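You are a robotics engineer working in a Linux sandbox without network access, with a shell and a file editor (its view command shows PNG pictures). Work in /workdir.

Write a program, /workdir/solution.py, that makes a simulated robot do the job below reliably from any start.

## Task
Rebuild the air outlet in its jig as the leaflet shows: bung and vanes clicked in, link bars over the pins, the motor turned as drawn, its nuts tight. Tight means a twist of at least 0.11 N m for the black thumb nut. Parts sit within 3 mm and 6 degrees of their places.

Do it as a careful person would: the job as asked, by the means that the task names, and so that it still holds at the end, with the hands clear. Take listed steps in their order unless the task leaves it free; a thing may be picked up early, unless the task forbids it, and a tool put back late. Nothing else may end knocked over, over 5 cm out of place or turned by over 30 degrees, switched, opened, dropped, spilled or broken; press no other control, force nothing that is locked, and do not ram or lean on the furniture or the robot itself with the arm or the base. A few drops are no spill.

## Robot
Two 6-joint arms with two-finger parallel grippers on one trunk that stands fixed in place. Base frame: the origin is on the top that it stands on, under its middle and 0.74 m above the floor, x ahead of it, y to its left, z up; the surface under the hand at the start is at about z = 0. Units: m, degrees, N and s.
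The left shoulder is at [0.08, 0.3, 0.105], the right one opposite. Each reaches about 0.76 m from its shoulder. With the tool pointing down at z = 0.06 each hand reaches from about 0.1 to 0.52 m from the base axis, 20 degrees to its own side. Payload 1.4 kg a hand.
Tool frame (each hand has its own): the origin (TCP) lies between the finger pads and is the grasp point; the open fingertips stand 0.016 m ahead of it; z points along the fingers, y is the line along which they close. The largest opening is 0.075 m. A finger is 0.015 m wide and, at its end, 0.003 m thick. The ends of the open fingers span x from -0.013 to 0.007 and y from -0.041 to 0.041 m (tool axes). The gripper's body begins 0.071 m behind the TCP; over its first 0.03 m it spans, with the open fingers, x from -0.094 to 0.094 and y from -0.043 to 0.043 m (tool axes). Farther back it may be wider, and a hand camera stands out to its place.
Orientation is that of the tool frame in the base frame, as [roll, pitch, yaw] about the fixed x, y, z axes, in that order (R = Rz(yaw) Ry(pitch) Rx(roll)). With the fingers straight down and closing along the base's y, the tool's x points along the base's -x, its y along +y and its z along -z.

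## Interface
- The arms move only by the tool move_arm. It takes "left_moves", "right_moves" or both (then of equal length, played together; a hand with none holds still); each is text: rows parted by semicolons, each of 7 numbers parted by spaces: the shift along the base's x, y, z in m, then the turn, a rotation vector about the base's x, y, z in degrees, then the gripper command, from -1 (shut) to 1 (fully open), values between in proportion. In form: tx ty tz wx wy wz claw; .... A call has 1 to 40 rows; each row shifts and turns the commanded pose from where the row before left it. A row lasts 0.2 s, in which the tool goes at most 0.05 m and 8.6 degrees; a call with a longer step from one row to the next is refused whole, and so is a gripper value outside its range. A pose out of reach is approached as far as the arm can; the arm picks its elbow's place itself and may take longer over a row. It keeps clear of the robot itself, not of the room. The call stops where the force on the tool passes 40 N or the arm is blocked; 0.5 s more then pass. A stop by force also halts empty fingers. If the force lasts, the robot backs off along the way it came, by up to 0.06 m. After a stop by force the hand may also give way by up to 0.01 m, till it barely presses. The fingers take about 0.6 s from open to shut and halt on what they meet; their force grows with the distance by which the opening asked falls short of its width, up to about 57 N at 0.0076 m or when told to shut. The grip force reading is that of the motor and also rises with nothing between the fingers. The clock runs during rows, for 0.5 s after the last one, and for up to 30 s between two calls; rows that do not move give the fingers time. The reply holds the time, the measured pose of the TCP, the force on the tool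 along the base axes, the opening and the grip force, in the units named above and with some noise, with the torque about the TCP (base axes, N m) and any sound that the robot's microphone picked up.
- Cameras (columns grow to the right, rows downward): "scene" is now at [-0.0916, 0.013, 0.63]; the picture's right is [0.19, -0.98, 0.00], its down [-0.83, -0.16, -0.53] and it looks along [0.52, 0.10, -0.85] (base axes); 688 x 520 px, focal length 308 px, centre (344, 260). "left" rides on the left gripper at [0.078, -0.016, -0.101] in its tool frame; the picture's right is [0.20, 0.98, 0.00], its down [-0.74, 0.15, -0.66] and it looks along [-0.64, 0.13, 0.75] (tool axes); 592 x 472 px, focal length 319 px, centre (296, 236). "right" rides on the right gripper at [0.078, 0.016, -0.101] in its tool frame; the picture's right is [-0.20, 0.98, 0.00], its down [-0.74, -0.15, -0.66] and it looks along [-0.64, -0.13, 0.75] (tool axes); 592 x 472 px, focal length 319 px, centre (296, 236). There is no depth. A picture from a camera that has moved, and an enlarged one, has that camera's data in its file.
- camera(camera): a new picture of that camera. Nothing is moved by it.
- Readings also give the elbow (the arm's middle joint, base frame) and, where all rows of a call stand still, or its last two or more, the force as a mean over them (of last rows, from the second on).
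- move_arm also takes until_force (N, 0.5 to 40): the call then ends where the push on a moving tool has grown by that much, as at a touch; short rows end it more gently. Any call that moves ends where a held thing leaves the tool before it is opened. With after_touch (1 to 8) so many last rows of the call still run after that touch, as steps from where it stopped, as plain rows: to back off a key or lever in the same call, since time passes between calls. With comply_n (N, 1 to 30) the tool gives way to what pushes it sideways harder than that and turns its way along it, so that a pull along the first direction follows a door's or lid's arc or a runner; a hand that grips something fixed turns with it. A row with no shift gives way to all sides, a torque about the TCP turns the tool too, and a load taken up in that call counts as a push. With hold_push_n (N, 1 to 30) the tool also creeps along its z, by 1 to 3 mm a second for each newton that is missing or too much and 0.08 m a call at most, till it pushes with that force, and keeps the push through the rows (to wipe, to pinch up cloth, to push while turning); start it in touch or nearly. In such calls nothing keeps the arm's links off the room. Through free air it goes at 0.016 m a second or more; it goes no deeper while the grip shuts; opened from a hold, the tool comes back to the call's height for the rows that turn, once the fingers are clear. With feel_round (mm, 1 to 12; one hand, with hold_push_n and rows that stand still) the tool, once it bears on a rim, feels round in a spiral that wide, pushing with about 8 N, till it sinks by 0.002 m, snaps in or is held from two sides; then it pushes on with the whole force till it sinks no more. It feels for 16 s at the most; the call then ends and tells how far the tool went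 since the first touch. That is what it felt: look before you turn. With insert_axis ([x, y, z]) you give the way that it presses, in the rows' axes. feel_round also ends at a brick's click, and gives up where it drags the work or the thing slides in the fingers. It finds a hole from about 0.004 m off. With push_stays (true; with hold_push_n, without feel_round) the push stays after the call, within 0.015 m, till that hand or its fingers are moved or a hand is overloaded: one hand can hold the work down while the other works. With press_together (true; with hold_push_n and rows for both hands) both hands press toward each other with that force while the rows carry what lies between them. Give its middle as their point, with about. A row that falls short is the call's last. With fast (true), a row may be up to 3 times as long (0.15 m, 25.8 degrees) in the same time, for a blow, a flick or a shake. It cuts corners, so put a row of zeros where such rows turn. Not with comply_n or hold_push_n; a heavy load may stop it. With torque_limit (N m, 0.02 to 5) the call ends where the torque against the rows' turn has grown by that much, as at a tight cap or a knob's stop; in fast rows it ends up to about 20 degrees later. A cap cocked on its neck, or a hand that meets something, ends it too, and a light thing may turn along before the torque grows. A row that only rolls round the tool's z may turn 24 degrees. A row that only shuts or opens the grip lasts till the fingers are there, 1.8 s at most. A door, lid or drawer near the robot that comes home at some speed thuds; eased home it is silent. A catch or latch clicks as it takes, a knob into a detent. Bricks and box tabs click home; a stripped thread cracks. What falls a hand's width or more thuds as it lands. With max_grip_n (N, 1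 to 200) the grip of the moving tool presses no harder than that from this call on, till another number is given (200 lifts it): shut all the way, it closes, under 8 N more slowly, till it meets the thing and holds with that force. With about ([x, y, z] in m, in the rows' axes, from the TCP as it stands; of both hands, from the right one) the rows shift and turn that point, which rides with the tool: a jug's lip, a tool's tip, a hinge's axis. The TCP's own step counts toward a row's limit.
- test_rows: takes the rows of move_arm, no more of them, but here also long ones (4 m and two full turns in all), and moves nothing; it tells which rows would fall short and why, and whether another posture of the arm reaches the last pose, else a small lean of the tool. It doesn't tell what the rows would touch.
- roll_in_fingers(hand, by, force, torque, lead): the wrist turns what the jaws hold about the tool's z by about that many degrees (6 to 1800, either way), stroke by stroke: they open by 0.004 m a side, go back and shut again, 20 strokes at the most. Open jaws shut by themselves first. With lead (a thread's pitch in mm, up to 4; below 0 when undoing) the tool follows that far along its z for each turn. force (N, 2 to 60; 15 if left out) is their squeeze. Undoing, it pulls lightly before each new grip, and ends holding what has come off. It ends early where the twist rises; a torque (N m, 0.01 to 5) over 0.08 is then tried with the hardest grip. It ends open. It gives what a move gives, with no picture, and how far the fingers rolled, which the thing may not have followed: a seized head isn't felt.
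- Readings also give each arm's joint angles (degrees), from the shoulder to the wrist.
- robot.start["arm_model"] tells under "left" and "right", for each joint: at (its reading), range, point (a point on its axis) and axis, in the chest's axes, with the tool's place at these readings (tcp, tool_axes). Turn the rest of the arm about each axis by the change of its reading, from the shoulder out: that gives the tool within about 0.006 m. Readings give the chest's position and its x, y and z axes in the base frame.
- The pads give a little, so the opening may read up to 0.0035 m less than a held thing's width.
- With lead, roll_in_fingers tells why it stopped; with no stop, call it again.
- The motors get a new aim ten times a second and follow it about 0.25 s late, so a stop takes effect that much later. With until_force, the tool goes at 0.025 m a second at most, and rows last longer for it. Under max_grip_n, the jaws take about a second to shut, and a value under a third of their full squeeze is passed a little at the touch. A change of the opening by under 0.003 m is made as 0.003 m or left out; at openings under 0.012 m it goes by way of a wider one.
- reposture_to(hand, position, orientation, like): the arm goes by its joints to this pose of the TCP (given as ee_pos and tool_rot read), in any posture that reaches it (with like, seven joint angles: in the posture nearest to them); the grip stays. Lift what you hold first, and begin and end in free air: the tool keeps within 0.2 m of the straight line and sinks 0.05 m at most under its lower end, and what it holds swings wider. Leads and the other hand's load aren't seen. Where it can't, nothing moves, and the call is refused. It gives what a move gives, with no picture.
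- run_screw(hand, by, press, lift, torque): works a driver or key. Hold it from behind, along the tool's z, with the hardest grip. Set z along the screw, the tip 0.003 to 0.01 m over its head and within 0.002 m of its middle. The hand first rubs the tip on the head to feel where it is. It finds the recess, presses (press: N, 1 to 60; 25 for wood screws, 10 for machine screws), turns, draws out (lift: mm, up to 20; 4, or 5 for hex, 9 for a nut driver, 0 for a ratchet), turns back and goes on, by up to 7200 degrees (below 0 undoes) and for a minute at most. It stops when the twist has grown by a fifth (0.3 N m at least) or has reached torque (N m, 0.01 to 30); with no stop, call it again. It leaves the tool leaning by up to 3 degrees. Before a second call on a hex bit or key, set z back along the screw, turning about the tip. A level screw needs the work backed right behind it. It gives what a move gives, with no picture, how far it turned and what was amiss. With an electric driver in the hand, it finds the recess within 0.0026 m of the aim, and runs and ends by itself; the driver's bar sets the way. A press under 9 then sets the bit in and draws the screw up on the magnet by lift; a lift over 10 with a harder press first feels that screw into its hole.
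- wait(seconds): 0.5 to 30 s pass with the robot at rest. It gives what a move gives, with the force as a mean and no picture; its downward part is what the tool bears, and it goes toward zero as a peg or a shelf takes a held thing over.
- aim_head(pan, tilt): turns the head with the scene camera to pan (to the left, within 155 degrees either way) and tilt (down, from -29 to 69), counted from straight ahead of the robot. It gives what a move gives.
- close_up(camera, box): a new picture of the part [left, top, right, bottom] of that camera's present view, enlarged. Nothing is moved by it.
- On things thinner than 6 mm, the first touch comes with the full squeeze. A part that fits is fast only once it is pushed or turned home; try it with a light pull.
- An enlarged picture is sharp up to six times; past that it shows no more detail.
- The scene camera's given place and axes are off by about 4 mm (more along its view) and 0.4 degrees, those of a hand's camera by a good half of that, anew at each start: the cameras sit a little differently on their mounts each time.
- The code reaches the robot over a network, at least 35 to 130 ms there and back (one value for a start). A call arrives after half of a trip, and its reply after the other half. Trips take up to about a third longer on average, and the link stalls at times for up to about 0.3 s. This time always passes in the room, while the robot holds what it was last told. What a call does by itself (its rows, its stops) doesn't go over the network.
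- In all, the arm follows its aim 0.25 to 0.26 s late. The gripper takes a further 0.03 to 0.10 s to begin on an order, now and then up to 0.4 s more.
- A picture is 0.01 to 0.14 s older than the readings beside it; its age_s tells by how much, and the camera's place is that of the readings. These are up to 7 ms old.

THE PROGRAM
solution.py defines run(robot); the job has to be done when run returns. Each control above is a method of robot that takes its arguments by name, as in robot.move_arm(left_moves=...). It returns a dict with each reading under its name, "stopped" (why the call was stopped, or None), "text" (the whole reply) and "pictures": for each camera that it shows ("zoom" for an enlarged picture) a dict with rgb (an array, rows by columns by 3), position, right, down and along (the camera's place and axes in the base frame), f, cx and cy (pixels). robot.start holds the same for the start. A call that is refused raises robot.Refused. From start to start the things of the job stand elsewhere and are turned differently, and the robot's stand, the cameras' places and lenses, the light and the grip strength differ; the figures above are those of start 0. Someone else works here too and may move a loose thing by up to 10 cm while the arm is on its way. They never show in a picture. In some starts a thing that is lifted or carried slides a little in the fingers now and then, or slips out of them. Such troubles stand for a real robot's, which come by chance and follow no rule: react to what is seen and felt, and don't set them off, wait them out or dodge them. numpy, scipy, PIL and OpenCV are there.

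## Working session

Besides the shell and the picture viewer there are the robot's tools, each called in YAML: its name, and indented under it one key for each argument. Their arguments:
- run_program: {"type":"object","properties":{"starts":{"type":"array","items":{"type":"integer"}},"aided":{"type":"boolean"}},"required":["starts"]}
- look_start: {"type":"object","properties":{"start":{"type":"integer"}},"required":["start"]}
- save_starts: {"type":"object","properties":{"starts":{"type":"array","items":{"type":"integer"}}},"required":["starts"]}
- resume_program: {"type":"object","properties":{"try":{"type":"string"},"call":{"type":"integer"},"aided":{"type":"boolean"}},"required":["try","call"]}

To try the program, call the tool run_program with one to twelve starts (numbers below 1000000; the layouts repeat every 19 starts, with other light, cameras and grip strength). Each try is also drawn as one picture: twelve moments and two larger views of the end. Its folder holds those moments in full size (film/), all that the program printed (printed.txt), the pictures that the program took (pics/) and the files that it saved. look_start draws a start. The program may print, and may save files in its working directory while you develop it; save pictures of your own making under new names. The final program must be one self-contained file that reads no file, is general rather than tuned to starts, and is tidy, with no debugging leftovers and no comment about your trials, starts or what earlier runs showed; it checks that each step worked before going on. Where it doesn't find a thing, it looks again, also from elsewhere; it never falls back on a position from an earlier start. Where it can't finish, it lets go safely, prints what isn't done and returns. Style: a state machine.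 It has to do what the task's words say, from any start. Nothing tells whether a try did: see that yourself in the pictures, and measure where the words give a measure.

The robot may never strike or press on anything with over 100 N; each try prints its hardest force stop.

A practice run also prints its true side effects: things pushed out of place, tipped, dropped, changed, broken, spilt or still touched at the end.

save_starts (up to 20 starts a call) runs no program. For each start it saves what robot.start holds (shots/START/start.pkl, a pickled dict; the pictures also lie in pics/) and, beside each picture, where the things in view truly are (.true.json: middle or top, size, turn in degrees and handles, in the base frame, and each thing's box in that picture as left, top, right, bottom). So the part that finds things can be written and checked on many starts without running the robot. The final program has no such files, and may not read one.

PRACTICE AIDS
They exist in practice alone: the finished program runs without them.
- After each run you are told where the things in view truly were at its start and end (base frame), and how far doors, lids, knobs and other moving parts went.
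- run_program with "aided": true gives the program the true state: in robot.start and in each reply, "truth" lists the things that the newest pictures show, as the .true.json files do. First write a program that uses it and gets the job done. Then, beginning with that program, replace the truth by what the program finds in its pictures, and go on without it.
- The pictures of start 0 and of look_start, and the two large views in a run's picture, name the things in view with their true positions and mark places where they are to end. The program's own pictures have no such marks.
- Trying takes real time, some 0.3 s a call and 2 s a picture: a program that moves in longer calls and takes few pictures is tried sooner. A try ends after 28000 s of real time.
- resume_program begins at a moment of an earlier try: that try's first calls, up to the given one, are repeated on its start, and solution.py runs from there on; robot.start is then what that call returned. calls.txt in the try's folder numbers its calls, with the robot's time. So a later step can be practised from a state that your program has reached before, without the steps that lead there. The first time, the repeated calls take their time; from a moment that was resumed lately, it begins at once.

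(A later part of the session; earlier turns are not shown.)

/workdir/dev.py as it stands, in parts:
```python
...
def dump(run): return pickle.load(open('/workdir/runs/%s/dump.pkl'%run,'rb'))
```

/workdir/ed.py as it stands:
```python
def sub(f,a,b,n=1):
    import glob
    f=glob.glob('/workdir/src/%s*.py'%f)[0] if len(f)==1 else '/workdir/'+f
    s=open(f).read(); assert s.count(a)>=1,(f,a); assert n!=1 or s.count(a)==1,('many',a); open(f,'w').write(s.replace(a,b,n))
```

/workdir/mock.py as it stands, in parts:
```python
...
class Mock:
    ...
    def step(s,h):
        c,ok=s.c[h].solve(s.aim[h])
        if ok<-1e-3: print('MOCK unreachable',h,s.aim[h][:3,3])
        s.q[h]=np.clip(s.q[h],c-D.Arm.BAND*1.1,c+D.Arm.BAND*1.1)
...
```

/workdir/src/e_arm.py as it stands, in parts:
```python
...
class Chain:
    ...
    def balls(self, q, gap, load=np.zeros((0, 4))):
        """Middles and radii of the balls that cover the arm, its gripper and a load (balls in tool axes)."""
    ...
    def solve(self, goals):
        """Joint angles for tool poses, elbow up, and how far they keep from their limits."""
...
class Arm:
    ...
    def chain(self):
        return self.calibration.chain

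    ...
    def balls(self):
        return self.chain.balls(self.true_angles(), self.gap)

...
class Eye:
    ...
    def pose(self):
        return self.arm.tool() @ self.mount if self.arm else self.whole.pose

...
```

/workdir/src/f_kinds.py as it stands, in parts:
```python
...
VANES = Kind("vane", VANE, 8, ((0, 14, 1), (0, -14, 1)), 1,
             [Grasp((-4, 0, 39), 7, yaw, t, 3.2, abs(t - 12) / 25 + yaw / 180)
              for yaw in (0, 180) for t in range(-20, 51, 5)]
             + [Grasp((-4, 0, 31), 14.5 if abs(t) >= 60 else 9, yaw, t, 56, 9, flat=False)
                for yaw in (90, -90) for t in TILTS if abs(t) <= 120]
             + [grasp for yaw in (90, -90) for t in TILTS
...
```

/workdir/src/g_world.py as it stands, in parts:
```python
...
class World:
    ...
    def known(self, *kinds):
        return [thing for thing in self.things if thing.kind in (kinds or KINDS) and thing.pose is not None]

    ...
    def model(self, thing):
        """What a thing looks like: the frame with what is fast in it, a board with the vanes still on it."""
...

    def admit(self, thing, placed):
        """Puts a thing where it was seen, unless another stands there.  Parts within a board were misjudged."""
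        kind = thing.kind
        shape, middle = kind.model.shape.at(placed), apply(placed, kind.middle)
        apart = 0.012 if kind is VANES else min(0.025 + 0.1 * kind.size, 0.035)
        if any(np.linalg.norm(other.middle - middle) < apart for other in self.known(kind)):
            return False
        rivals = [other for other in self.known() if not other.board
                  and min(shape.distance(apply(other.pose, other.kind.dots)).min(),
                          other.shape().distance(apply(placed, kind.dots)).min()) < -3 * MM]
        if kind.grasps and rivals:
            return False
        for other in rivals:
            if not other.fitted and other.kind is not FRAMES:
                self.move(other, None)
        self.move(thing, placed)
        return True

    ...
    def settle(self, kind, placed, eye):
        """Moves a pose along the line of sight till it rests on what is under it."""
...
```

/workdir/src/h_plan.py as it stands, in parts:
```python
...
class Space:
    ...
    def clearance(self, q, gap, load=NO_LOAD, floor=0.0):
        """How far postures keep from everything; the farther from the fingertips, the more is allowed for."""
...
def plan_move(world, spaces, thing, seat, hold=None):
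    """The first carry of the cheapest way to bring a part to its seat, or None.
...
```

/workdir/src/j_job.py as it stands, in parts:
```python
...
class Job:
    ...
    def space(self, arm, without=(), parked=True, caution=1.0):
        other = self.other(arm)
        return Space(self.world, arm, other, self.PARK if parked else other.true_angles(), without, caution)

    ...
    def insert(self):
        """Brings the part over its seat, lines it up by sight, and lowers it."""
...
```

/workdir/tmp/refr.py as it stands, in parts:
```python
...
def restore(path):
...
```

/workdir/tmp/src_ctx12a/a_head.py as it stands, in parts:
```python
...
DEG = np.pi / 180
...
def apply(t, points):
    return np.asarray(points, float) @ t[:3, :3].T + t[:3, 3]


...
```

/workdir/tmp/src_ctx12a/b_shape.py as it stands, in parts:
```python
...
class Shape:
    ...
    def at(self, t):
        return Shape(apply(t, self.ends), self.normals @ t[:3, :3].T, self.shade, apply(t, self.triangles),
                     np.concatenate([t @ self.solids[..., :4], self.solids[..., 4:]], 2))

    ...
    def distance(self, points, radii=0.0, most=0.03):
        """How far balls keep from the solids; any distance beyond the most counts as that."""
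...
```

```bash
cd /workdir; python3 - <<'E'
from ed import sub
sub('g','''    def admit(self, thing, placed):
        """Puts a thing where it was seen, unless another stands there.  Parts within a board were misjudged."""
        kind = thing.kind
        shape, middle = kind.model.shape.at(placed), apply(placed, kind.middle)
        apart = 0.012 if kind is VANES else min(0.025 + 0.1 * kind.size, 0.035)
        if any(np.linalg.norm(other.middle - middle) < apart for other in self.known(kind)):
            return False
''','''    def twin_at(self, thing, placed):
        """Whether another thing of the same kind is known to be at a pose."""
        kind = thing.kind
        apart = 0.012 if kind is VANES else min(0.025 + 0.1 * kind.size, 0.035)
        return any(np.linalg.norm(other.middle - apply(placed, kind.middle)) < apart
                   for other in self.known(kind) if other is not thing)

    def admit(self, thing, placed):
        """Puts a thing where it was seen, unless another stands there.  Parts within a board were misjudged."""
        kind = thing.kind
        shape = kind.model.shape.at(placed)
        if self.twin_at(thing, placed):
            return False
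''')
E
cat tmp/sl.py; ls runs/034_start0 | head -20; for s in 0 1 4 8 9 10 11; do echo == $s; cat runs/034_start$s/printed.txt | cut -c1-150 | head -30; done
```

```text
import sys,re,glob
import numpy as np
for run in sorted(sum((glob.glob('runs/%s_*/log.txt'%a) for a in sys.argv[1:]),[])):
    out=[];n=0
    for l in open(run):
        m=re.match(r'\s*(\d+) (\S.*?) (\w+) t(\d+) real\d+ (\w+)',l)
        if m: name,state,t=m.group(2),m.group(3),m.group(4)
        m=re.search(r'held .* shift \[(.*?)\] \[(.*?)\]',l)
        if m:
            v=np.array(m.group(1).split(),float); w=np.array(m.group(2).split(),float)
            if np.linalg.norm(v)>3.3: out.append('%s t%s %s r%.0f'%(name,t,np.round(v).astype(int),np.linalg.norm(w)))
        if 'left the tool' in l and 'SETBACK' in l and state!='wind': out.append('%s t%s OUT'%(name,t))
    if out: print(run[5:16],' | '.join(out))
calls.txt
dump.pkl
film
film.png
leaf.png
log.txt
n001.jpg
n002.jpg
n003.jpg
n004.jpg
n005.jpg
n006.jpg
n007.jpg
n008.jpg
n009.jpg
n010.jpg
n011.jpg
n012.jpg
n013.jpg
n014.jpg
== 0
vane 3, insert: dropped on purpose
vane 3, plan: no hand can bring it to its place
CUT OFF in vane 3
calls 190 real 1505
== 1
vane 5, insert: dropped on purpose
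vane 5: it is not where it was
vane 5, plan: no hand can bring it to its place
vane 5, plan: no hand can bring it to its place
vane 5, plan: no hand can bring it to its place
vane 5, plan: no hand can bring it to its place
Not done: vane 5, vane 6, vane 7, vane 8
calls 196 real 1110
== 4
vane 4, insert: dropped on purpose
vane 6, insert: dropped on purpose
vane 6, feel: stopped in row 7 (right hand): the held thing left the tool; the commanded pose is now the measured one
vane 7, insert: dropped on purpose
The outlet is rebuilt.
calls 269 real 1022
== 8
vane 1, insert: dropped on purpose
vane 2, insert: dropped on purpose
vane 3, insert: dropped on purpose
CUT OFF in vane 3
calls 222 real 1509
== 9
vane 5, insert: dropped on purpose
CUT OFF in vane 5
calls 212 real 1504
== 10
vane 1, insert: dropped on purpose
vane 3, insert: dropped on purpose
vane 4, insert: dropped on purpose
vane 5, insert: dropped on purpose
vane 6, insert: dropped on purpose
vane 7, insert: dropped on purpose
CUT OFF in vane 7
calls 434 real 1505
== 11
vane 3, insert: dropped on purpose
vane 4, insert: dropped on purpose
vane 6, insert: dropped on purpose
vane 7, insert: dropped on purpose
vane 7, plan: no hand can bring it to its place
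vane 7, plan: no hand can bring it to its place
vane 7, plan: no hand can bring it to its place
vane 7, plan: no hand can bring it to its place
Not done: vane 7, vane 8
calls 282 real 843
```

```bash
cd /workdir; for s in 0 1 8 9 11; do echo == $s; grep -n "DROPPED\|fit vane OK\|fit vane NO" runs/034_start$s/log.txt | tail -22 | cut -c1-150; done; ls runs/034_start0/film; cat mont.py
```

```text
== 0
257: 175    fit vane NO sup 0.42 n44 col 0.62 sh 1.00 at [438.  190.8  35.2] yaw -173 up 0.03 moved [-11.8 -10.9   6.8  -1.6  -7.7 -11.2] n139
258: 175    fit vane NO sup 0.46 n46 col 0.80 sh 0.97 at [424.3 205.4  16.8] yaw 5 up 0.89 moved [ -4.9  -9.2  -4.4 -30.2   2.2   5.3] n140
259: 175    fit vane NO sup 0.55 n52 col 0.78 sh 1.00 at [418.6 203.9  21.3] yaw -9 up 0.99 moved [-8.8 23.7 -0.2 32.8  1.9 22.1] n141
262: 178    fit vane NO sup 0.32 n45 col 0.62 sh 0.95 at [458.  206.8  31.6] yaw 87 up 0.55 moved [-4.3  8.  -0.5 29.6  3.3  1. ] n142
263: 178    fit vane NO sup 0.28 n61 col 0.67 sh 0.91 at [458.7 218.   15.4] yaw -60 up 0.31 moved [ -6.5   0.8  -3.5 -14.4  -4.5  -9.6] n143
264: 178    fit vane NO sup 0.39 n78 col 0.61 sh 1.00 at [432.6 200.6  30.1] yaw -120 up 0.83 moved [ 12.3  -2.9  -4.7   2.9 -12.6   6.9] n144
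265: 179    fit vane NO sup 0.56 n81 col 0.56 sh 0.91 at [ 240.5 -572.3   -0.7] yaw -63 up 0.15 moved [ -3.3  10.7 -10.5   5.8   5.4  18.9] n145
266: 179    fit vane NO sup 0.50 n53 col 0.59 sh 0.92 at [ 231.2 -538.5   12.8] yaw -57 up 0.19 moved [ -3.5  -6.1  -8.3 -21.9   3.7  18.2] n146
267: 179    fit vane NO sup 0.37 n79 col 0.56 sh 1.00 at [ 224.5 -511.8   23.3] yaw 2 up 0.37 moved [ -4.1 -13.8  -1.4 -40.5  -1.8   0.9] n147
268: 180    fit vane NO sup 0.46 n56 col 0.60 sh 0.98 at [ 246.6 -570.5    0. ] yaw -37 up -0.29 moved [  1.   -0.5   5.1  22.1  -8.7 -12.2] n148
269: 180    fit vane NO sup 0.47 n51 col 0.58 sh 0.94 at [ 232.1 -539.3   12.2] yaw -56 up 0.19 moved [ -4.3  -5.8  -8.9 -21.8   3.7  18.3] n149
270: 180    fit vane NO sup 0.34 n42 col 0.59 sh 0.89 at [ 221.6 -517.1   24.6] yaw -21 up 0.30 moved [ -2.7 -21.7  -3.  -45.   -1.4  11.9] n150
273: 183    fit vane NO sup 0.05 n8 col 0.66 sh 1.00 at [528.7 701.3   6.3] yaw 124 up -0.05 moved [ 5.7  1.2 -0.5  6.7  3.6 -4.4] n152
274: 183    fit vane NO sup 0.15 n21 col 0.62 sh 1.00 at [512.6 678.9  19.6] yaw -152 up 0.58 moved [ 2.6  3.5  6.1  3.  -3.9 -8.7] n153
275: 183    fit vane NO sup 0.11 n20 col 0.61 sh 1.00 at [487.5 671.2  26.1] yaw -160 up 0.70 moved [  1.   -3.4  -1.1 -17.9   5.   -8.5] n154
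276: 184    fit vane NO sup 0.17 n20 col 0.61 sh 1.00 at [725.4 695.    7.5] yaw -28 up -0.44 moved [ -1.8 -11.9   1.3 -30.   -0.9  -4.9] n155
277: 184    fit vane NO sup 0.22 n25 col 0.58 sh 1.00 at [695.4 684.   15.4] yaw -31 up 0.66 moved [ 2.2 -6.9  0.5 -8.8 -6.2  7.1] n156
278: 184    fit vane NO sup 0.20 n26 col 0.56 sh 1.00 at [667.9 672.6  27.8] yaw -25 up 0.70 moved [ 1.8  4.3  0.7 17.9 -1.3  7.8] n157
279: 185    fit vane NO sup 0.05 n9 col 0.67 sh 1.00 at [526.2 698.2   8.8] yaw 122 up 0.09 moved [ 3.6  0.3  1.3 -1.6  2.6 -6.2] n158
280: 185    fit vane NO sup 0.18 n35 col 0.52 sh 1.00 at [505.3 692.7  22. ] yaw -180 up 0.64 moved [-0.1 -5.3  9.7 -6.6  0.1 -0. ] n159
281: 185    fit vane NO sup 0.33 n35 col 0.52 sh 1.00 at [484.5 664.7  27.5] yaw -1 up 0.76 moved [ 0.6 -4.1  2.7 12.2 -1.5  0.1] n160
284: 190    fit vane OK sup 0.76 n141 col 0.93 sh 0.98 at [427.7 208.6  20.5] yaw 50 up 0.13 moved [ -1.6  -9.9  -4.8   2.    4.  -44.3] n161
== 1
229: 177    fit vane NO sup 0.30 n73 col 0.67 sh 0.81 at [ 275.4 -216.9   31.6] yaw 1 up -0.46 moved [-1.8 15.2 -0.7 31.3  1.4 -0. ] n058
230: 177    fit vane NO sup 0.35 n60 col 0.68 sh 0.89 at [ 276.7 -208.1   36.6] yaw -178 up 0.62 moved [-0.2 -2.5 -5.4 -5.2  1.3  1.2] n059
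231: 177    fit vane NO sup 0.30 n62 col 0.67 sh 0.88 at [ 280.2 -185.3   42.2] yaw 4 up 0.79 moved [ 4.8  2.4 -5.9 -9.5 -4.4  1.8] n060
232: 178    fit vane NO sup 0.33 n81 col 0.66 sh 0.98 at [ 274.3 -195.7   36.7] yaw -95 up -0.03 moved [  2.9 -10.1  -7.3  -5.    5.3  12.7] n061
233: 178    fit vane NO sup 0.29 n61 col 0.65 sh 0.94 at [ 272.2 -178.9   39.2] yaw 3 up 0.53 moved [-8.2 -1.8 -3.3 -1.  -3.7 -0.6] n062
234: 178    fit vane NO sup 0.22 n58 col 0.73 sh 1.00 at [ 281.2 -171.5   53.6] yaw -175 up 0.75 moved [-1.4 16.4 -2.4 13.3  5.   2.4] n063
235: 179    fit vane NO sup 0.30 n83 col 0.79 sh 1.00 at [ 278.2 -194.5   39.6] yaw 163 up -0.37 moved [  1.7 -20.4  11.9 -25.9 -13.5  -1.4] n064
236: 179    fit vane NO sup 0.28 n65 col 0.64 sh 0.88 at [ 292.6 -177.    40.7] yaw -76 up 0.32 moved [ 15.    9.2  -5.7  15.5  -6.3 -22.5] n065
237: 179    fit vane NO sup 0.30 n62 col 0.70 sh 1.00 at [ 278.2 -168.3   55.5] yaw 179 up 0.76 moved [ 2.1 17.4 -0.6 12.4 -2.7  1.1] n066
240: 182    fit vane NO sup 0.07 n21 col 0.62 sh 1.00 at [586.9 592.9   8.3] yaw -85 up 0.08 moved [-5.   1.7  1.7  0.3  4.1 17. ] n067
241: 182    fit vane NO sup 0.29 n77 col 0.36 sh 1.00 at [570.  568.   14.1] yaw 178 up 0.74 moved [-5.3 15.6  6.7 14.5  3.3  0.4] n068
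242: 182    fit vane NO sup 0.29 n42 col 0.57 sh 1.00 at [543.7 561.7  26.1] yaw 2 up 0.73 moved [-2.  -1.6  0.2 14.7  3.2  0.6] n069
243: 183    fit vane NO sup 0.09 n14 col 0.63 sh 1.00 at [599.4 584.8   8.1] yaw 159 up 0.28 moved [-4.8  5.1  4.5 11.6 -7.1 10.7] n070
244: 183    fit vane NO sup 0.30 n78 col 0.36 sh 1.00 at [576.3 569.2  11.8] yaw 171 up 0.72 moved [-9.5 17.6  5.5 14.4 12.4  1.5] n071
245: 183    fit vane NO sup 0.29 n42 col 0.53 sh 1.00 at [550.3 560.4  26.6] yaw 1 up 0.73 moved [-0.3 -3.5  2.  14.9  1.3  0.3] n072
246: 184    fit vane NO sup 0.03 n8 col 0.69 sh 1.00 at [527.1 587.8   8.3] yaw -72 up 0.20 moved [  5.6  -2.3  -0.1  -7.1 -11.   -4.7] n073
247: 184    fit vane NO sup 0.32 n82 col 0.35 sh 1.00 at [509.9 570.4  11.3] yaw 28 up 0.58 moved [ -6.1 -14.    2.7  -6.9  14.6 -23. ] n074
248: 184    fit vane NO sup 0.29 n47 col 0.58 sh 1.00 at [483.4 561.1  26.5] yaw 3 up 0.73 moved [-5.  -0.8  0.3 14.7  3.8  0.6] n075
251: 187    fit vane OK sup 0.92 n230 col 0.82 sh 0.94 at [435.7  17.1   7. ] yaw 152 up -0.00 moved [ -2.6  -5.2  -3.8  -4.1  -2.  -11.4] n077
260: 189    fit vane OK sup 0.92 n238 col 0.79 sh 0.92 at [435.2  17.5   7. ] yaw 152 up -0.00 moved [ -4.2   3.   -1.1  -4.   -1.9 -11.5] n079
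269: 191    fit vane OK sup 0.90 n224 col 0.80 sh 0.89 at [435.3  17.6   7.2] yaw 152 up -0.00 moved [  6.   -2.1   1.6  -4.   -1.9 -11.4] n081
278: 193    fit vane OK sup 0.91 n221 col 0.79 sh 0.84 at [435.3  17.6   7.2] yaw 152 up -0.00 moved [ -4.4   2.7  -2.   -4.   -1.9 -11.5] n083
== 8
267: 212    fit vane NO sup 0.34 n64 col 0.68 sh 0.92 at [409.5 142.7  36.3] yaw 3 up 0.93 moved [ 3.2 -8.2  2.2  7.6 -6.8  0.2] n103
268: 213    fit vane NO sup 0.48 n53 col 0.67 sh 0.73 at [410.7 148.5  20.4] yaw 97 up 0.11 moved [-2.   6.3  4.1  2.5 -6.6 -0.3] n104
269: 213    fit vane NO sup 0.37 n62 col 0.71 sh 0.94 at [430.2 139.7  22.2] yaw -100 up 0.49 moved [ 16.9   5.7   0.4   2.9 -12.5   0.6] n105
270: 213    fit vane NO sup 0.37 n70 col 0.69 sh 0.88 at [405.8 137.1  36.2] yaw -28 up 0.91 moved [  2.5 -13.1  -1.5   7.4  12.6   7.3] n106
272: 215    fit vane NO sup 0.04 n6 col 0.71 sh 1.00 at [475.8 624.4   7.6] yaw 91 up 0.01 moved [-4.9  0.9  5.   3.3  1.6 -3.9] n107
273: 215    fit vane NO sup 0.19 n15 col 0.61 sh 1.00 at [469.4 622.6  16. ] yaw 22 up 0.81 moved [ -0.9 -13.9   2.9 -23.    4.7 -15.8] n108
274: 215    fit vane NO sup 0.15 n16 col 0.62 sh 1.00 at [459.3 620.6  29.4] yaw -32 up 0.92 moved [-1.3 -2.7  0.1 -4.6 -1.  -1.9] n109
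275: 216    fit vane NO sup 0.14 n18 col 0.67 sh 1.00 at [523.  628.5   0.9] yaw -172 up 0.72 moved [ 2.1 21.7  5.7 41.7 -7.8  3.3] n110
276: 216    fit vane NO sup 0.16 n14 col 0.66 sh 1.00 at [511.4 622.9  15.4] yaw -164 up 0.75 moved [  5.3   6.7  -3.3  15.3   2.4 -18. ] n111
277: 216    fit vane NO sup 0.16 n19 col 0.62 sh 1.00 at [509.  617.3  28.8] yaw -34 up 0.82 moved [ 0.2 -1.2  1.3  6.7 -4.1 -2. ] n112
278: 217    fit vane NO sup 0.08 n13 col 0.66 sh 1.00 at [324.2 636.    9.5] yaw 123 up -0.00 moved [ 5.7  2.9  5.5  4.   2.8 -5.8] n113
279: 217    fit vane NO sup 0.13 n16 col 0.66 sh 1.00 at [316.  622.1  17.5] yaw -157 up 0.74 moved [ 3.4  6.2 -1.  15.   1.5 -8.3] n114
280: 217    fit vane NO sup 0.11 n13 col 0.68 sh 1.00 at [311.  623.1  29.2] yaw -32 up 0.95 moved [-7.9 -3.8 -0.7 -9.9  2.7 -3.3] n115
283: 220    fit vane NO sup 0.32 n51 col 0.45 sh 1.00 at [ 52.4 625.1  -4. ] yaw -65 up 0.20 moved [  4.3 -12.7   3.  -10.7  -9.3  30.1] n117
284: 220    fit vane NO sup 0.29 n58 col 0.59 sh 1.00 at [ 64.3 602.   15.4] yaw -170 up 0.52 moved [  2.    6.    4.2  -0.6 -11.9  -0.3] n118
285: 220    fit vane NO sup 0.30 n62 col 0.52 sh 1.00 at [ 67.6 585.6  25.7] yaw 177 up 0.54 moved [ -0.5  -5.3   1.3 -29.3   2.7  -1.1] n119
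286: 221    fit vane NO sup 0.36 n46 col 0.54 sh 1.00 at [794.7 517.3   2.9] yaw 38 up 0.22 moved [ 2.9  9.5  4.2  8.  -5.4 18.3] n120
287: 221    fit vane NO sup 0.40 n42 col 0.55 sh 0.91 at [767.4 489.2  13.8] yaw 34 up 0.20 moved [ -3.7  -8.5 -10.5 -21.2   3.1  18.2] n121
288: 221    fit vane NO sup 0.30 n76 col 0.50 sh 1.00 at [740.2 487.   24.5] yaw 88 up 0.37 moved [ -1.6 -15.   -0.9 -40.2   1.8  -1.1] n122
289: 222    fit vane NO sup 0.44 n56 col 0.53 sh 1.00 at [791.4 520.2   4.4] yaw 29 up 0.17 moved [ 0.6  7.3  8.8  6.3  3.4 18.6] n123
290: 222    fit vane NO sup 0.44 n47 col 0.55 sh 0.92 at [764.7 491.4  14.8] yaw 28 up 0.17 moved [ -4.8  -7.9  -6.4 -22.3   9.1  17.1] n124
291: 222    fit vane NO sup 0.22 n30 col 0.45 sh 0.72 at [749.8 475.1  34.9] yaw 87 up 0.73 moved [-11.6 -21.1  -1.5 -15.3   2.2  -1.8] n125
== 9
289: 199    fit vane NO sup 0.37 n55 col 0.51 sh 0.86 at [ 49.3 -29.6  23.9] yaw -136 up 1.00 moved [  3.1 -16.4  -0.9 -26.7   2.3  14.3] n127
290: 200    fit vane NO sup 0.47 n48 col 0.59 sh 1.00 at [ 793.5 -515.     0.1] yaw 5 up -0.04 moved [ -1.   -6.1  -7.4   5.2   4.9 -23.4] n128
291: 200    fit vane NO sup 0.40 n37 col 0.55 sh 0.92 at [ 760.4 -525.2   14.5] yaw -90 up 0.40 moved [ 3.9 -3.2  2.6  9.3  0.4 -0.2] n129
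292: 200    fit vane NO sup 0.37 n64 col 0.53 sh 1.00 at [ 738.3 -515.9   24.3] yaw 79 up 0.40 moved [  0.2  -9.2   1.1 -38.1  11.   -4. ] n130
295: 203    fit vane NO sup 0.38 n62 col 0.73 sh 0.75 at [400.2 -72.6  23.9] yaw -62 up 0.14 moved [  1.6  -2.9  -3.3  -4.3  -0.1 -12.6] n131
296: 203    fit vane NO sup 0.23 n35 col 0.84 sh 0.86 at [393.7 -77.9  22.9] yaw 159 up -0.00 moved [-3.8 15.9 -2.3 33.8  5.1 13.9] n132
297: 203    fit vane NO sup 0.28 n45 col 0.78 sh 0.72 at [394.  -79.6  22.7] yaw 23 up 0.77 moved [-2.9 -1.5 -6.8 -9.7 12.8  0.1] n133
298: 204    fit vane NO sup 0.38 n55 col 0.83 sh 0.84 at [389.1 -82.   28.5] yaw 143 up 0.09 moved [  1.6  -3.    2.8   0.5   6.2 -10.3] n134
299: 204    fit vane NO sup 0.35 n64 col 0.71 sh 0.83 at [391.1 -93.2  29.4] yaw -94 up 0.33 moved [  8.    5.1   2.8  12.8   6.2 -20.5] n135
300: 204    fit vane NO sup 0.26 n45 col 0.82 sh 0.84 at [379.7 -91.9  31.4] yaw 101 up 0.80 moved [-0.   4.5 -0.2 -8.6  4.8 16.3] n136
301: 205    fit vane NO sup 0.21 n36 col 0.82 sh 0.70 at [ 310.9 -176.4   25.4] yaw -32 up -0.31 moved [ -1.2  -4.7   1.8 -22.    0.3  10.1] n137
302: 205    fit vane NO sup 0.25 n58 col 0.73 sh 0.89 at [ 312.  -196.    35.8] yaw 20 up 0.58 moved [  5.4 -10.4   7.1  -2.8  -9.9  -4. ] n138
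303: 205    fit vane NO sup 0.26 n59 col 0.78 sh 0.92 at [ 305.8 -203.1   42.7] yaw -23 up 0.87 moved [10.5 -3.9 -6.  -0.1 -6.8 11.6] n139
306: 210    fit vane NO sup 0.48 n42 col 0.54 sh 1.00 at [809.2 401.    0.5] yaw -0 up -0.02 moved [ -0.3  -6.8   1.2   5.    0.5 -24.1] n140
307: 210    fit vane NO sup 0.45 n48 col 0.42 sh 1.00 at [777.4 408.9  14.3] yaw -119 up 0.36 moved [-2.1 -2.7  4.9 11.5 -4.9 11. ] n141
308: 210    fit vane NO sup 0.39 n33 col 0.49 sh 0.95 at [762.7 386.1  41.4] yaw 14 up 0.85 moved [  8.  -19.5   3.6  -4.4  -5.7  12.8] n142
309: 211    fit vane NO sup 0.45 n44 col 0.55 sh 1.00 at [810.5 407.7   0.3] yaw 179 up -0.00 moved [ 0.9 -4.3  3.8  3.8 -2.  23.1] n143
310: 211    fit vane NO sup 0.41 n40 col 0.56 sh 0.95 at [779.9 400.3  13.4] yaw -151 up 0.19 moved [ 6.8  4.9 -0.6 20.6 -8.8 18.8] n144
311: 211    fit vane NO sup 0.36 n30 col 0.56 sh 0.97 at [772.  388.5  38. ] yaw 22 up 0.83 moved [  6.3 -23.4  -0.9  -5.4  -5.  -12.1] n145
312: 212    fit vane NO sup 0.08 n16 col 0.62 sh 0.95 at [608.3 624.2   4.8] yaw -63 up 0.17 moved [-3.2 -3.9  2.7 -6.7 -5.5 17. ] n146
313: 212    fit vane NO sup 0.15 n25 col 0.61 sh 0.83 at [584.6 619.4  11.2] yaw -25 up 0.71 moved [-14.6  -9.7  -6.3 -12.5   3.5   3.9] n147
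314: 212    fit vane NO sup 0.29 n50 col 0.53 sh 1.00 at [578.2 594.1  27.9] yaw -0 up 0.75 moved [ 0.4 -1.2  1.9 13.5  0.5 -0.4] n148
== 11
108:  97    fit vane OK sup 0.82 n177 col 0.51 sh 0.86 at [261.4 113.2  43.4] yaw -0 up 1.00 moved [ 0.3 -0.  -0.4  0.2 -0.  -0.3] n040
137: 118    fit vane OK sup 0.89 n185 col 0.77 sh 0.92 at [261.3  75.3  43.6] yaw -0 up 1.00 moved [ 0.1  0.  -0.2  0.1  0.1 -0.2] n045
148: 130 DROPPED [-1.  89.3 45.8]
174: 145    fit vane OK sup 0.93 n186 col 0.59 sh 0.88 at [261.9  37.3  43.4] yaw -0 up 1.00 moved [ 0.7  0.  -0.4  0.1  0.2 -0.1] n050
187: 161 DROPPED [ 1.6 49.9 42.3]
215: 178    fit vane OK sup 0.94 n191 col 0.98 sh 0.92 at [261.3  -0.8  43.7] yaw 0 up 1.00 moved [ 0.1 -0.1 -0.1  0.1  0.1  0.3] n055
244: 199    fit vane OK sup 0.97 n191 col 0.99 sh 0.92 at [261.2 -54.7  43.7] yaw -0 up 1.00 moved [ 0.1 -0.1 -0.1 -0.  -0.1 -0. ] n060
256: 211 DROPPED [ 39.4 -42.   87.6]
264: 214    fit vane OK sup 0.86 n284 col 0.96 sh 1.00 at [ 380.4 -161.5    7.4] yaw -43 up -0.01 moved [  3.1   2.4   0.5   3.1 -13.2  10.8] n063
268: 217    fit vane OK sup 0.85 n309 col 0.95 sh 1.00 at [ 381.3 -161.3    7.2] yaw -43 up -0.01 moved [ 0.1  0.1 -0.6  0.2  0.2 -0.1] n064
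270: 219    fit vane OK sup 0.90 n333 col 0.98 sh 1.00 at [ 381.1 -161.6    6.9] yaw -43 up -0.01 moved [ 0.  -0.2  0.3  0.1 -0.   0. ] n065
277: 229    fit vane OK sup 0.94 n215 col 0.45 sh 1.00 at [218.8  -1.  168.4] yaw -152 up 0.88 moved [ 2.1 -0.6 -0.3  0.1 -0.2  0.1] n067
307: 255    fit vane OK sup 0.95 n192 col 0.88 sh 0.92 at [261.3 -92.7  43.6] yaw -0 up 1.00 moved [ 0.2  0.  -0.2  0.   0.  -0.1] n070
318: 269 DROPPED [  52.9 -116.1  111.4]
328: 273    fit vane OK sup 0.91 n265 col 0.83 sh 0.95 at [ 446.5 -176.5    7.1] yaw 17 up -0.05 moved [-0.8 -2.2 -5.9 -5.9 13.1  6.7] n075
337: 275    fit vane OK sup 0.90 n271 col 0.85 sh 0.95 at [ 446.5 -176.6    7. ] yaw 17 up -0.05 moved [-2.  -2.  -3.8 -5.9 13.1  6.8] n076
346: 277    fit vane OK sup 0.91 n270 col 0.83 sh 0.95 at [ 446.5 -176.6    6.9] yaw 17 up -0.05 moved [-1.2 -2.  -4.8 -5.9 13.1  6.8] n077
355: 279    fit vane OK sup 0.90 n269 col 0.83 sh 0.95 at [ 446.5 -176.7    6.9] yaw 17 up -0.05 moved [-0.4 -1.7 -1.8 -5.8 13.1  6.8] n078
00_0s.png
01_18s.png
02_45s.png
03_71s.png
04_100s.png
05_147s.png
06_193s.png
07_246s.png
08_335s.png
09_447s.png
10_600s.png
11_734s.png
import sys,cv2,numpy as np
def mont(files,out,cols=2,scale=1.0,gamma=1.0,label=True):
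    ims=[cv2.imread(f) if isinstance(f,str) else f for f in files]
    h=max(i.shape[0] for i in ims);w=max(i.shape[1] for i in ims)
    o=[]
    for f,i in zip(files,ims):
        c=np.zeros((h,w,3),np.uint8);c[:i.shape[0],:i.shape[1]]=i
        if gamma!=1: c=(255*(c/255.)**gamma).astype(np.uint8)
        c=cv2.resize(c,None,fx=scale,fy=scale,interpolation=cv2.INTER_AREA if scale<1 else cv2.INTER_CUBIC)
        if label and isinstance(f,str): cv2.putText(c,f.split('/')[-1][:-4],(4,14),0,0.45,(0,255,255),1)
        o.append(c)
    while len(o)%cols:o.append(o[0]*0)
    cv2.imwrite(out,np.vstack([np.hstack(o[i:i+cols]) for i in range(0,len(o),cols)]))
if __name__=='__main__':
    out,cols,scale,gamma=sys.argv[1:5]
    mont(sys.argv[5:],out,int(cols),float(scale),float(gamma))
```

```bash
cd /workdir; python3 mont.py tmp/m.png 3 0.8 1 runs/034_start0/n141.jpg runs/034_start0/n161.jpg runs/034_start1/n077.jpg runs/034_start8/n105.jpg runs/034_start9/n131.jpg runs/034_start11/n075.jpg; cat dev.py
```

```text
import glob,json,pickle,os
import numpy as np, cv2
np.set_printoptions(precision=2,suppress=True,linewidth=180)
for _f in sorted(glob.glob('/workdir/src/*.py')): exec(compile(open(_f).read(),_f,'exec'),globals())
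from mont import mont
def load(path):
    path=glob.glob(path if path.endswith('.png') else path+'*.png')[0]
    d=json.load(open(path[:-4]+'.json')); d['rgb']=cv2.imread(path)[:,:,::-1].copy(); p=Picture(d); p.name=path; return p
def canvas(pic,k=1,gamma=0.7):
    im=(255*(pic.rgb[:,:,::-1]/255.)**gamma).astype(np.uint8)
    return cv2.resize(im,None,fx=k,fy=k,interpolation=cv2.INTER_CUBIC) if k!=1 else np.ascontiguousarray(im)
def draw(im,pic,shape,placed,obst=None,k=1,col=(0,255,0),step=4):
    o=Outline(shape,placed,pic,obst,step=step,most=3000)
    for p,b in zip(o.pixels,o.border):
        q=np.round((p+0.5)*k-0.5).astype(int)
        if 0<=q[0]<im.shape[1] and 0<=q[1]<im.shape[0]: im[q[1]:q[1]+(2 if k>1.5 else 1),q[0]:q[0]+(2 if k>1.5 else 1)]=col if b else (0,200,255)
    return im
def onplane(pic,px,z,T=None):
    T=pic.pose if T is None else T
    d=pic.ray(px)@T[:3,:3].T
    return T[:3,3]+d*((z-T[2,3])/d[...,2])[...,None]
def grid(pic,box,k,gamma=0.6,every=20):
    x0,y0,x1,y1=box
    im=canvas(pic,1,gamma)[y0:y1,x0:x1]; im=cv2.resize(im,None,fx=k,fy=k,interpolation=cv2.INTER_CUBIC)
    for x in range(-(-x0//every)*every,x1,every):
        X=int((x-x0+0.5)*k); cv2.putText(im,str(x),(X-10,10),0,0.35,(0,255,255),1)
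        for y in range(-(-y0//every)*every,y1,every):
            Y=int((y-y0+0.5)*k); cv2.drawMarker(im,(X,Y),(0,255,255),0,5)
    for y in range(-(-y0//every)*every,y1,every): cv2.putText(im,str(y),(0,int((y-y0+0.5)*k)+4),0,0.35,(0,255,255),1)
    return im
def shapefit(fn,par,sig,groups,reach=(6,4,3,3),verbose=True):
    """groups: list of dict(pics=[..],pose=cam-from-object,doubt=..,obst=..)"""
    names=[k for k in par if sig.get(k,sig.get('*',1))>0]; p0=dict(par); par=dict(par); n=len(names)
    S=np.array([sig.get(k,sig.get('*',1)) for k in names])
    for g in groups: g.setdefault('prior',g['pose'].copy())
    for span in reach:
        cache={}
        rows=[];offs=[];strs=[]
        N=n+6*len(groups)
        for gi,g in enumerate(groups):
            a=g.get('arg',())
            if a not in cache:
                sh=fn(par,*a); cache[a]=sh,[(fn({**par,k:par[k]+0.01},*a).ends-sh.ends)/0.01 for k in names]
            sh,d=cache[a]
            for pic in g['pics']:
                o=Outline(sh,g['pose'],pic,g.get('obst'),step=5,most=900)
                if len(o.edge)<4: continue
                p=apply(g['pose'],o.points)
                pull=np.c_[o.across,-np.sum(o.across*p[:,:2],1)/p[:,2]]*pic.f/p[:,2:]@g['pose'][:3,:3]
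                A=np.zeros((len(p),N)); A[:,n+6*gi:n+6*gi+6]=np.c_[pull,np.cross(o.points,pull)]
                for j,dd in enumerate(d):
                    A[:,j]=np.sum(pull*(dd[o.edge,0]*(1-o.share[:,None])+dd[o.edge,1]*o.share[:,None]),1)
                w,s=o.search(pic,span); rows.append(A);offs.append(w);strs.append(s)
        A,offs,strs=map(np.concatenate,(rows,offs,strs))
        stiff=np.linalg.inv(__import__("scipy.linalg").linalg.block_diag(np.diag(S**2.),*[g["doubt"] for g in groups]))
        away=np.r_[[par[k]-p0[k] for k in names],np.concatenate([as_six(inv(g['prior'])@g['pose']) for g in groups])]
        move=np.zeros(N)
        for width in np.geomspace(0.6*span,max(0.7,0.15*span),10):
            miss=offs-(A@move)[:,None]; w=strs*np.exp(-0.5*(miss/width)**2); w/=w.sum(1,keepdims=True)+0.25
            tot=w.sum(1)/(2+width**2); info=A.T@(A*tot[:,None])+stiff
            move=np.linalg.solve(info,A.T@((w*offs).sum(1)/(2+width**2))-stiff@away)
        for j,k in enumerate(names): par[k]+=move[j]
        for gi,g in enumerate(groups): g['pose']=g['pose']@offset(move[n+6*gi:n+6*gi+6])
    sd=np.sqrt(np.diag(np.linalg.inv(info)))
    if verbose:
        print('rms',np.sqrt((w*miss**2).sum()/w.sum()).round(2),'inl',w.sum(1).mean().round(2),' '.join('%s=%.2f(%.2f)'%(k,par[k],s) for k,s in zip(names,sd)))
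    return par
def coarse(shape,pic,guess,obst=None,reach=40,turns=(0,)):
    """image shift search -> camera rotation"""
    g=cv2.GaussianBlur(pic.rgb.astype(np.float32),(0,0),1.5)
    gx=cv2.Sobel(g,-1,1,0)/8;gy=cv2.Sobel(g,-1,0,1)/8
    best=None
    for t in turns:
        T=turn(EZ,t*DEG)@guess
        o=Outline(shape,T,pic,obst,step=5,most=300)
        d=np.stack(np.meshgrid(np.arange(-reach,reach+1,2),np.arange(-reach,reach+1,2)),-1).reshape(-1,2)
        P=o.pixels[:,None]+d[None]
        v=np.abs(pic.sample(P,gx)*o.across[:,None,:1]+pic.sample(P,gy)*o.across[:,None,1:]).max(2)
        sc=(v/(v+3)).mean(0); i=sc.argmax()
        if best is None or sc[i]>best[0]:
            c=o.pixels.mean(0); a,b=unit(pic.ray(c)),unit(pic.ray(c+d[i]))
            best=(sc[i],pose(rotation=rot(np.cross(a,b)))@T)
    return best[1]
def robust(sh,p,T,doubt,reach=60,turns=(-4,-2,0,2,4),scales=(0.94,1,1.06),obst=None):
    best=None
    for s in scales:
        G=T.copy(); G[:3,3]*=s
        G=coarse(sh,p,G,obst,reach=reach,turns=turns)
        f=fit_shape(sh,[p],G,doubt,obst,reach=(14,10,6,4,3))
        if best is None or f.support>best.support: best=f
    return best
def crop(im,pic,T,half=130,k=1,P=(0,0,0)):
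    c=((pic.project(apply(T,np.array(P)*MM))+.5)*k).astype(int); im=cv2.copyMakeBorder(im,400,400,400,400,0); c+=400
    return im[c[1]-half:c[1]+half,c[0]-half:c[0]+half]
_PM={}
def pic(run,d):
    """picture of a dump entry (or call number) of a run"""
    if run not in _PM:
        calls=[int(l.split()[0]) for l in open('/workdir/runs/%s/calls.txt'%run) if l.split()[-1] in('camera','close_up')]
        fs=sorted((f for f in glob.glob('/workdir/runs/%s/pics/*.png'%run) if not os.path.basename(f).startswith('000')),key=lambda f:int(os.path.basename(f).split('_')[0]))
        _PM[run]=dict(zip(calls,fs))
    if not isinstance(d,dict): return load(_PM[run][d])
    p=load(_PM[run][d['call']]); p.pose=d['pose']; p.tints-=np.float32(d['cast']); return p
def dump(run): return pickle.load(open('/workdir/runs/%s/dump.pkl'%run,'rb'))
```

View /workdir/tmp/m.png

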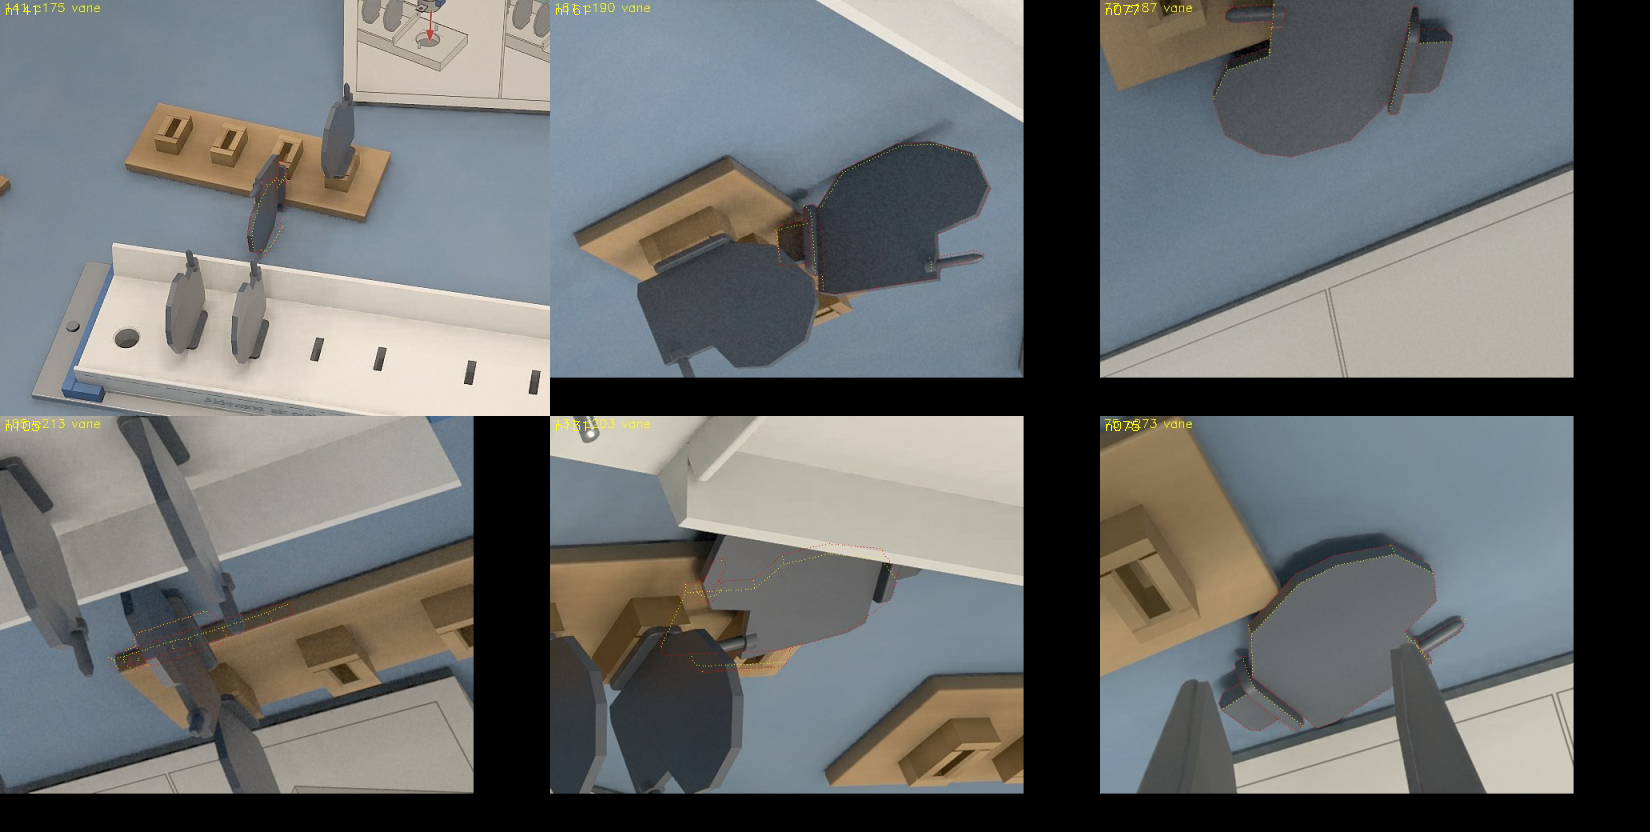

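```bash
cd /workdir; cat > tmp/fv4.py <<'E'
import sys; sys.path.insert(0,'tmp'); sys.path.insert(0,'.')
from refr import *
import time
def case(run,call=None):
    D=[d for d in dump(run) if d['what']=='fit' and d['kind']=='vane' and d['ok'] and d['state']=='find' and (call is None or d['call']==call)][-1]
    snaps=sorted(glob.glob('runs/%s/snap*.z'%run)); s=[x for x in snaps if int(x[-6:-2])<=D['call']][-1]
    job=restore(s); th=job.step.thing
    for a in job.arms: a.hold=None; a.mishaps=[]
    th.strayed=True; th.board=None; th.pose=job.world.settle(VANES,D['T'],D['pose'][:3,3]); return job,th
def show(job,th,tag):
    t0=time.time(); w=job.world
    for c in (1,.4,-.2,-1):
        m=plan_move(w,[job.space(a,[th],caution=c) for a in job.arms],th,job.seat)
        if m: break
    if not m: print(tag,'none %.1fs'%(time.time()-t0)); return
    T=th.pose@m.grasp.pose; P=m.put@m.grasp.pose
    print(tag,'c',c,m.arm.side,'w%d'%(m.grasp.width*1000),'lean %.0f>%.0f'%tuple(np.degrees(np.arccos(-X[2,2])) for X in (T,P)),'final' if m.final else 'meet' if m.taker else 'relay','cost %.1f'%m.cost,m.put[:3,3]*1000,'%.1fs'%(time.time()-t0),
      'taker lean %.0f'%np.degrees(np.arccos(-(m.put@m.taker[1].pose)[2,2])) if m.taker else '')
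if __name__=='__main__':
  for run in ('034_start0','034_start1','034_start11'):
    job,th=case(run); w=job.world; print(run,th.middle*1000,th.pose[2,:3]); show(job,th,run)
    for a in job.arms:
        sp=job.space(a,[th],caution=-.2)
        for g in VANES.grasps:
            T=th.pose@g.pose
            if T[2,2]>-.6: continue
            q,room=a.chain.solve(T)
            if room<3*DEG: continue
            mid,r=a.chain.balls(q,g.opening); out=[]
            for t in w.known():
                if t is th: continue
                d=t.shape().distance(mid,r)
                if d.min()<0: out.append('%s b%d %.0f'%(t.kind.name,d.argmin(),d.min()*1000))
            print('  ',a.side,'w%.0f'%(g.width*1000),'lean %.0f'%np.degrees(np.arccos(-T[2,2])),'floor %.1f'%((mid[3:,2]-r[3:]).min()*1000),'clear %.1f'%(sp.clearance(q,g.opening)*1000),out)
E
python3 tmp/fv4.py
```

```text
034_start0 [428.29 210.82  19.54] [ 0.69 -0.71  0.13]
034_start0 none 0.4s
   left w56 lean 45 floor -4.9 clear -4.3 []
   left w56 lean 44 floor -4.8 clear -10.2 ['frame b81 -12', 'vane b27 -8', 'vane b27 -3']
   left w56 lean 47 floor -5.6 clear -10.4 ['frame b81 -12', 'vane b27 -12', 'vane b21 -6']
   left w16 lean 45 floor 2.4 clear -7.4 ['vane board b33 -5', 'vane b76 -9']
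   right w56 lean 47 floor -5.3 clear -22.3 ['frame b86 -18', 'vane b19 -24', 'vane b21 -21']
   right w56 lean 44 floor -4.7 clear -22.9 ['frame b80 -14', 'vane b16 -16', 'vane b18 -25']
   right w56 lean 45 floor -5.1 clear -18.6 ['frame b76 -12', 'vane b15 -20']
   right w56 lean 49 floor -5.9 clear -7.8 ['frame b82 -9']
   right w56 lean 49 floor -5.5 clear -4.9 ['vane b86 -6']
   right w56 lean 45 floor -4.9 clear -4.3 []
   right w56 lean 44 floor -4.8 clear -10.2 ['frame b81 -12']
   right w56 lean 47 floor -5.6 clear -10.4 ['frame b81 -12', 'vane b23 -6']
   right w16 lean 49 floor 1.9 clear -8.2 ['vane board b39 -5', 'vane b76 -9']
   right w16 lean 45 floor 2.4 clear -7.4 ['vane board b33 -5', 'vane b76 -9']
034_start1 [435.31  17.55   7.18] [ 0.2  -0.98 -0.  ]
034_start1 none 0.4s
   right w56 lean 19 floor -2.4 clear -2.6 ['vane board b30 -3']
   right w56 lean 32 floor -3.5 clear -2.9 ['vane board b30 -3']
   right w56 lean 46 floor -8.2 clear -7.7 ['vane board b34 -4']
034_start11 [ 446.44 -176.66    6.89] [-0.12 -0.99 -0.05]
034_start11 none 0.4s
   left w56 lean 48 floor -6.3 clear -20.4 ['vane board b27 -22']
   right w56 lean 33 floor -1.0 clear -0.4 []
   right w56 lean 19 floor -0.2 clear 0.4 []
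   right w56 lean 8 floor 0.7 clear 1.3 []
   right w56 lean 14 floor -0.2 clear 0.4 []
   right w56 lean 28 floor -1.3 clear -0.7 []
   right w56 lean 28 floor -0.7 clear -10.9 ['leaflet b82 -12']
   right w56 lean 14 floor 0.1 clear -11.5 ['leaflet b84 -13']
   right w56 lean 8 floor 0.6 clear -7.1 ['leaflet b86 -8']
   right w56 lean 19 floor -0.6 clear -0.0 []
   right w56 lean 33 floor -1.7 clear -1.1 []
   right w16 lean 28 floor 0.2 clear -5.2 ['leaflet b12 -7']
   right w16 lean 28 floor 0.8 clear -2.3 ['leaflet b21 -4']
   right w16 lean 14 floor 1.4 clear -2.8 ['leaflet b82 -4']
   right w16 lean 8 floor 1.9 clear 0.4 ['leaflet b12 -1']
```

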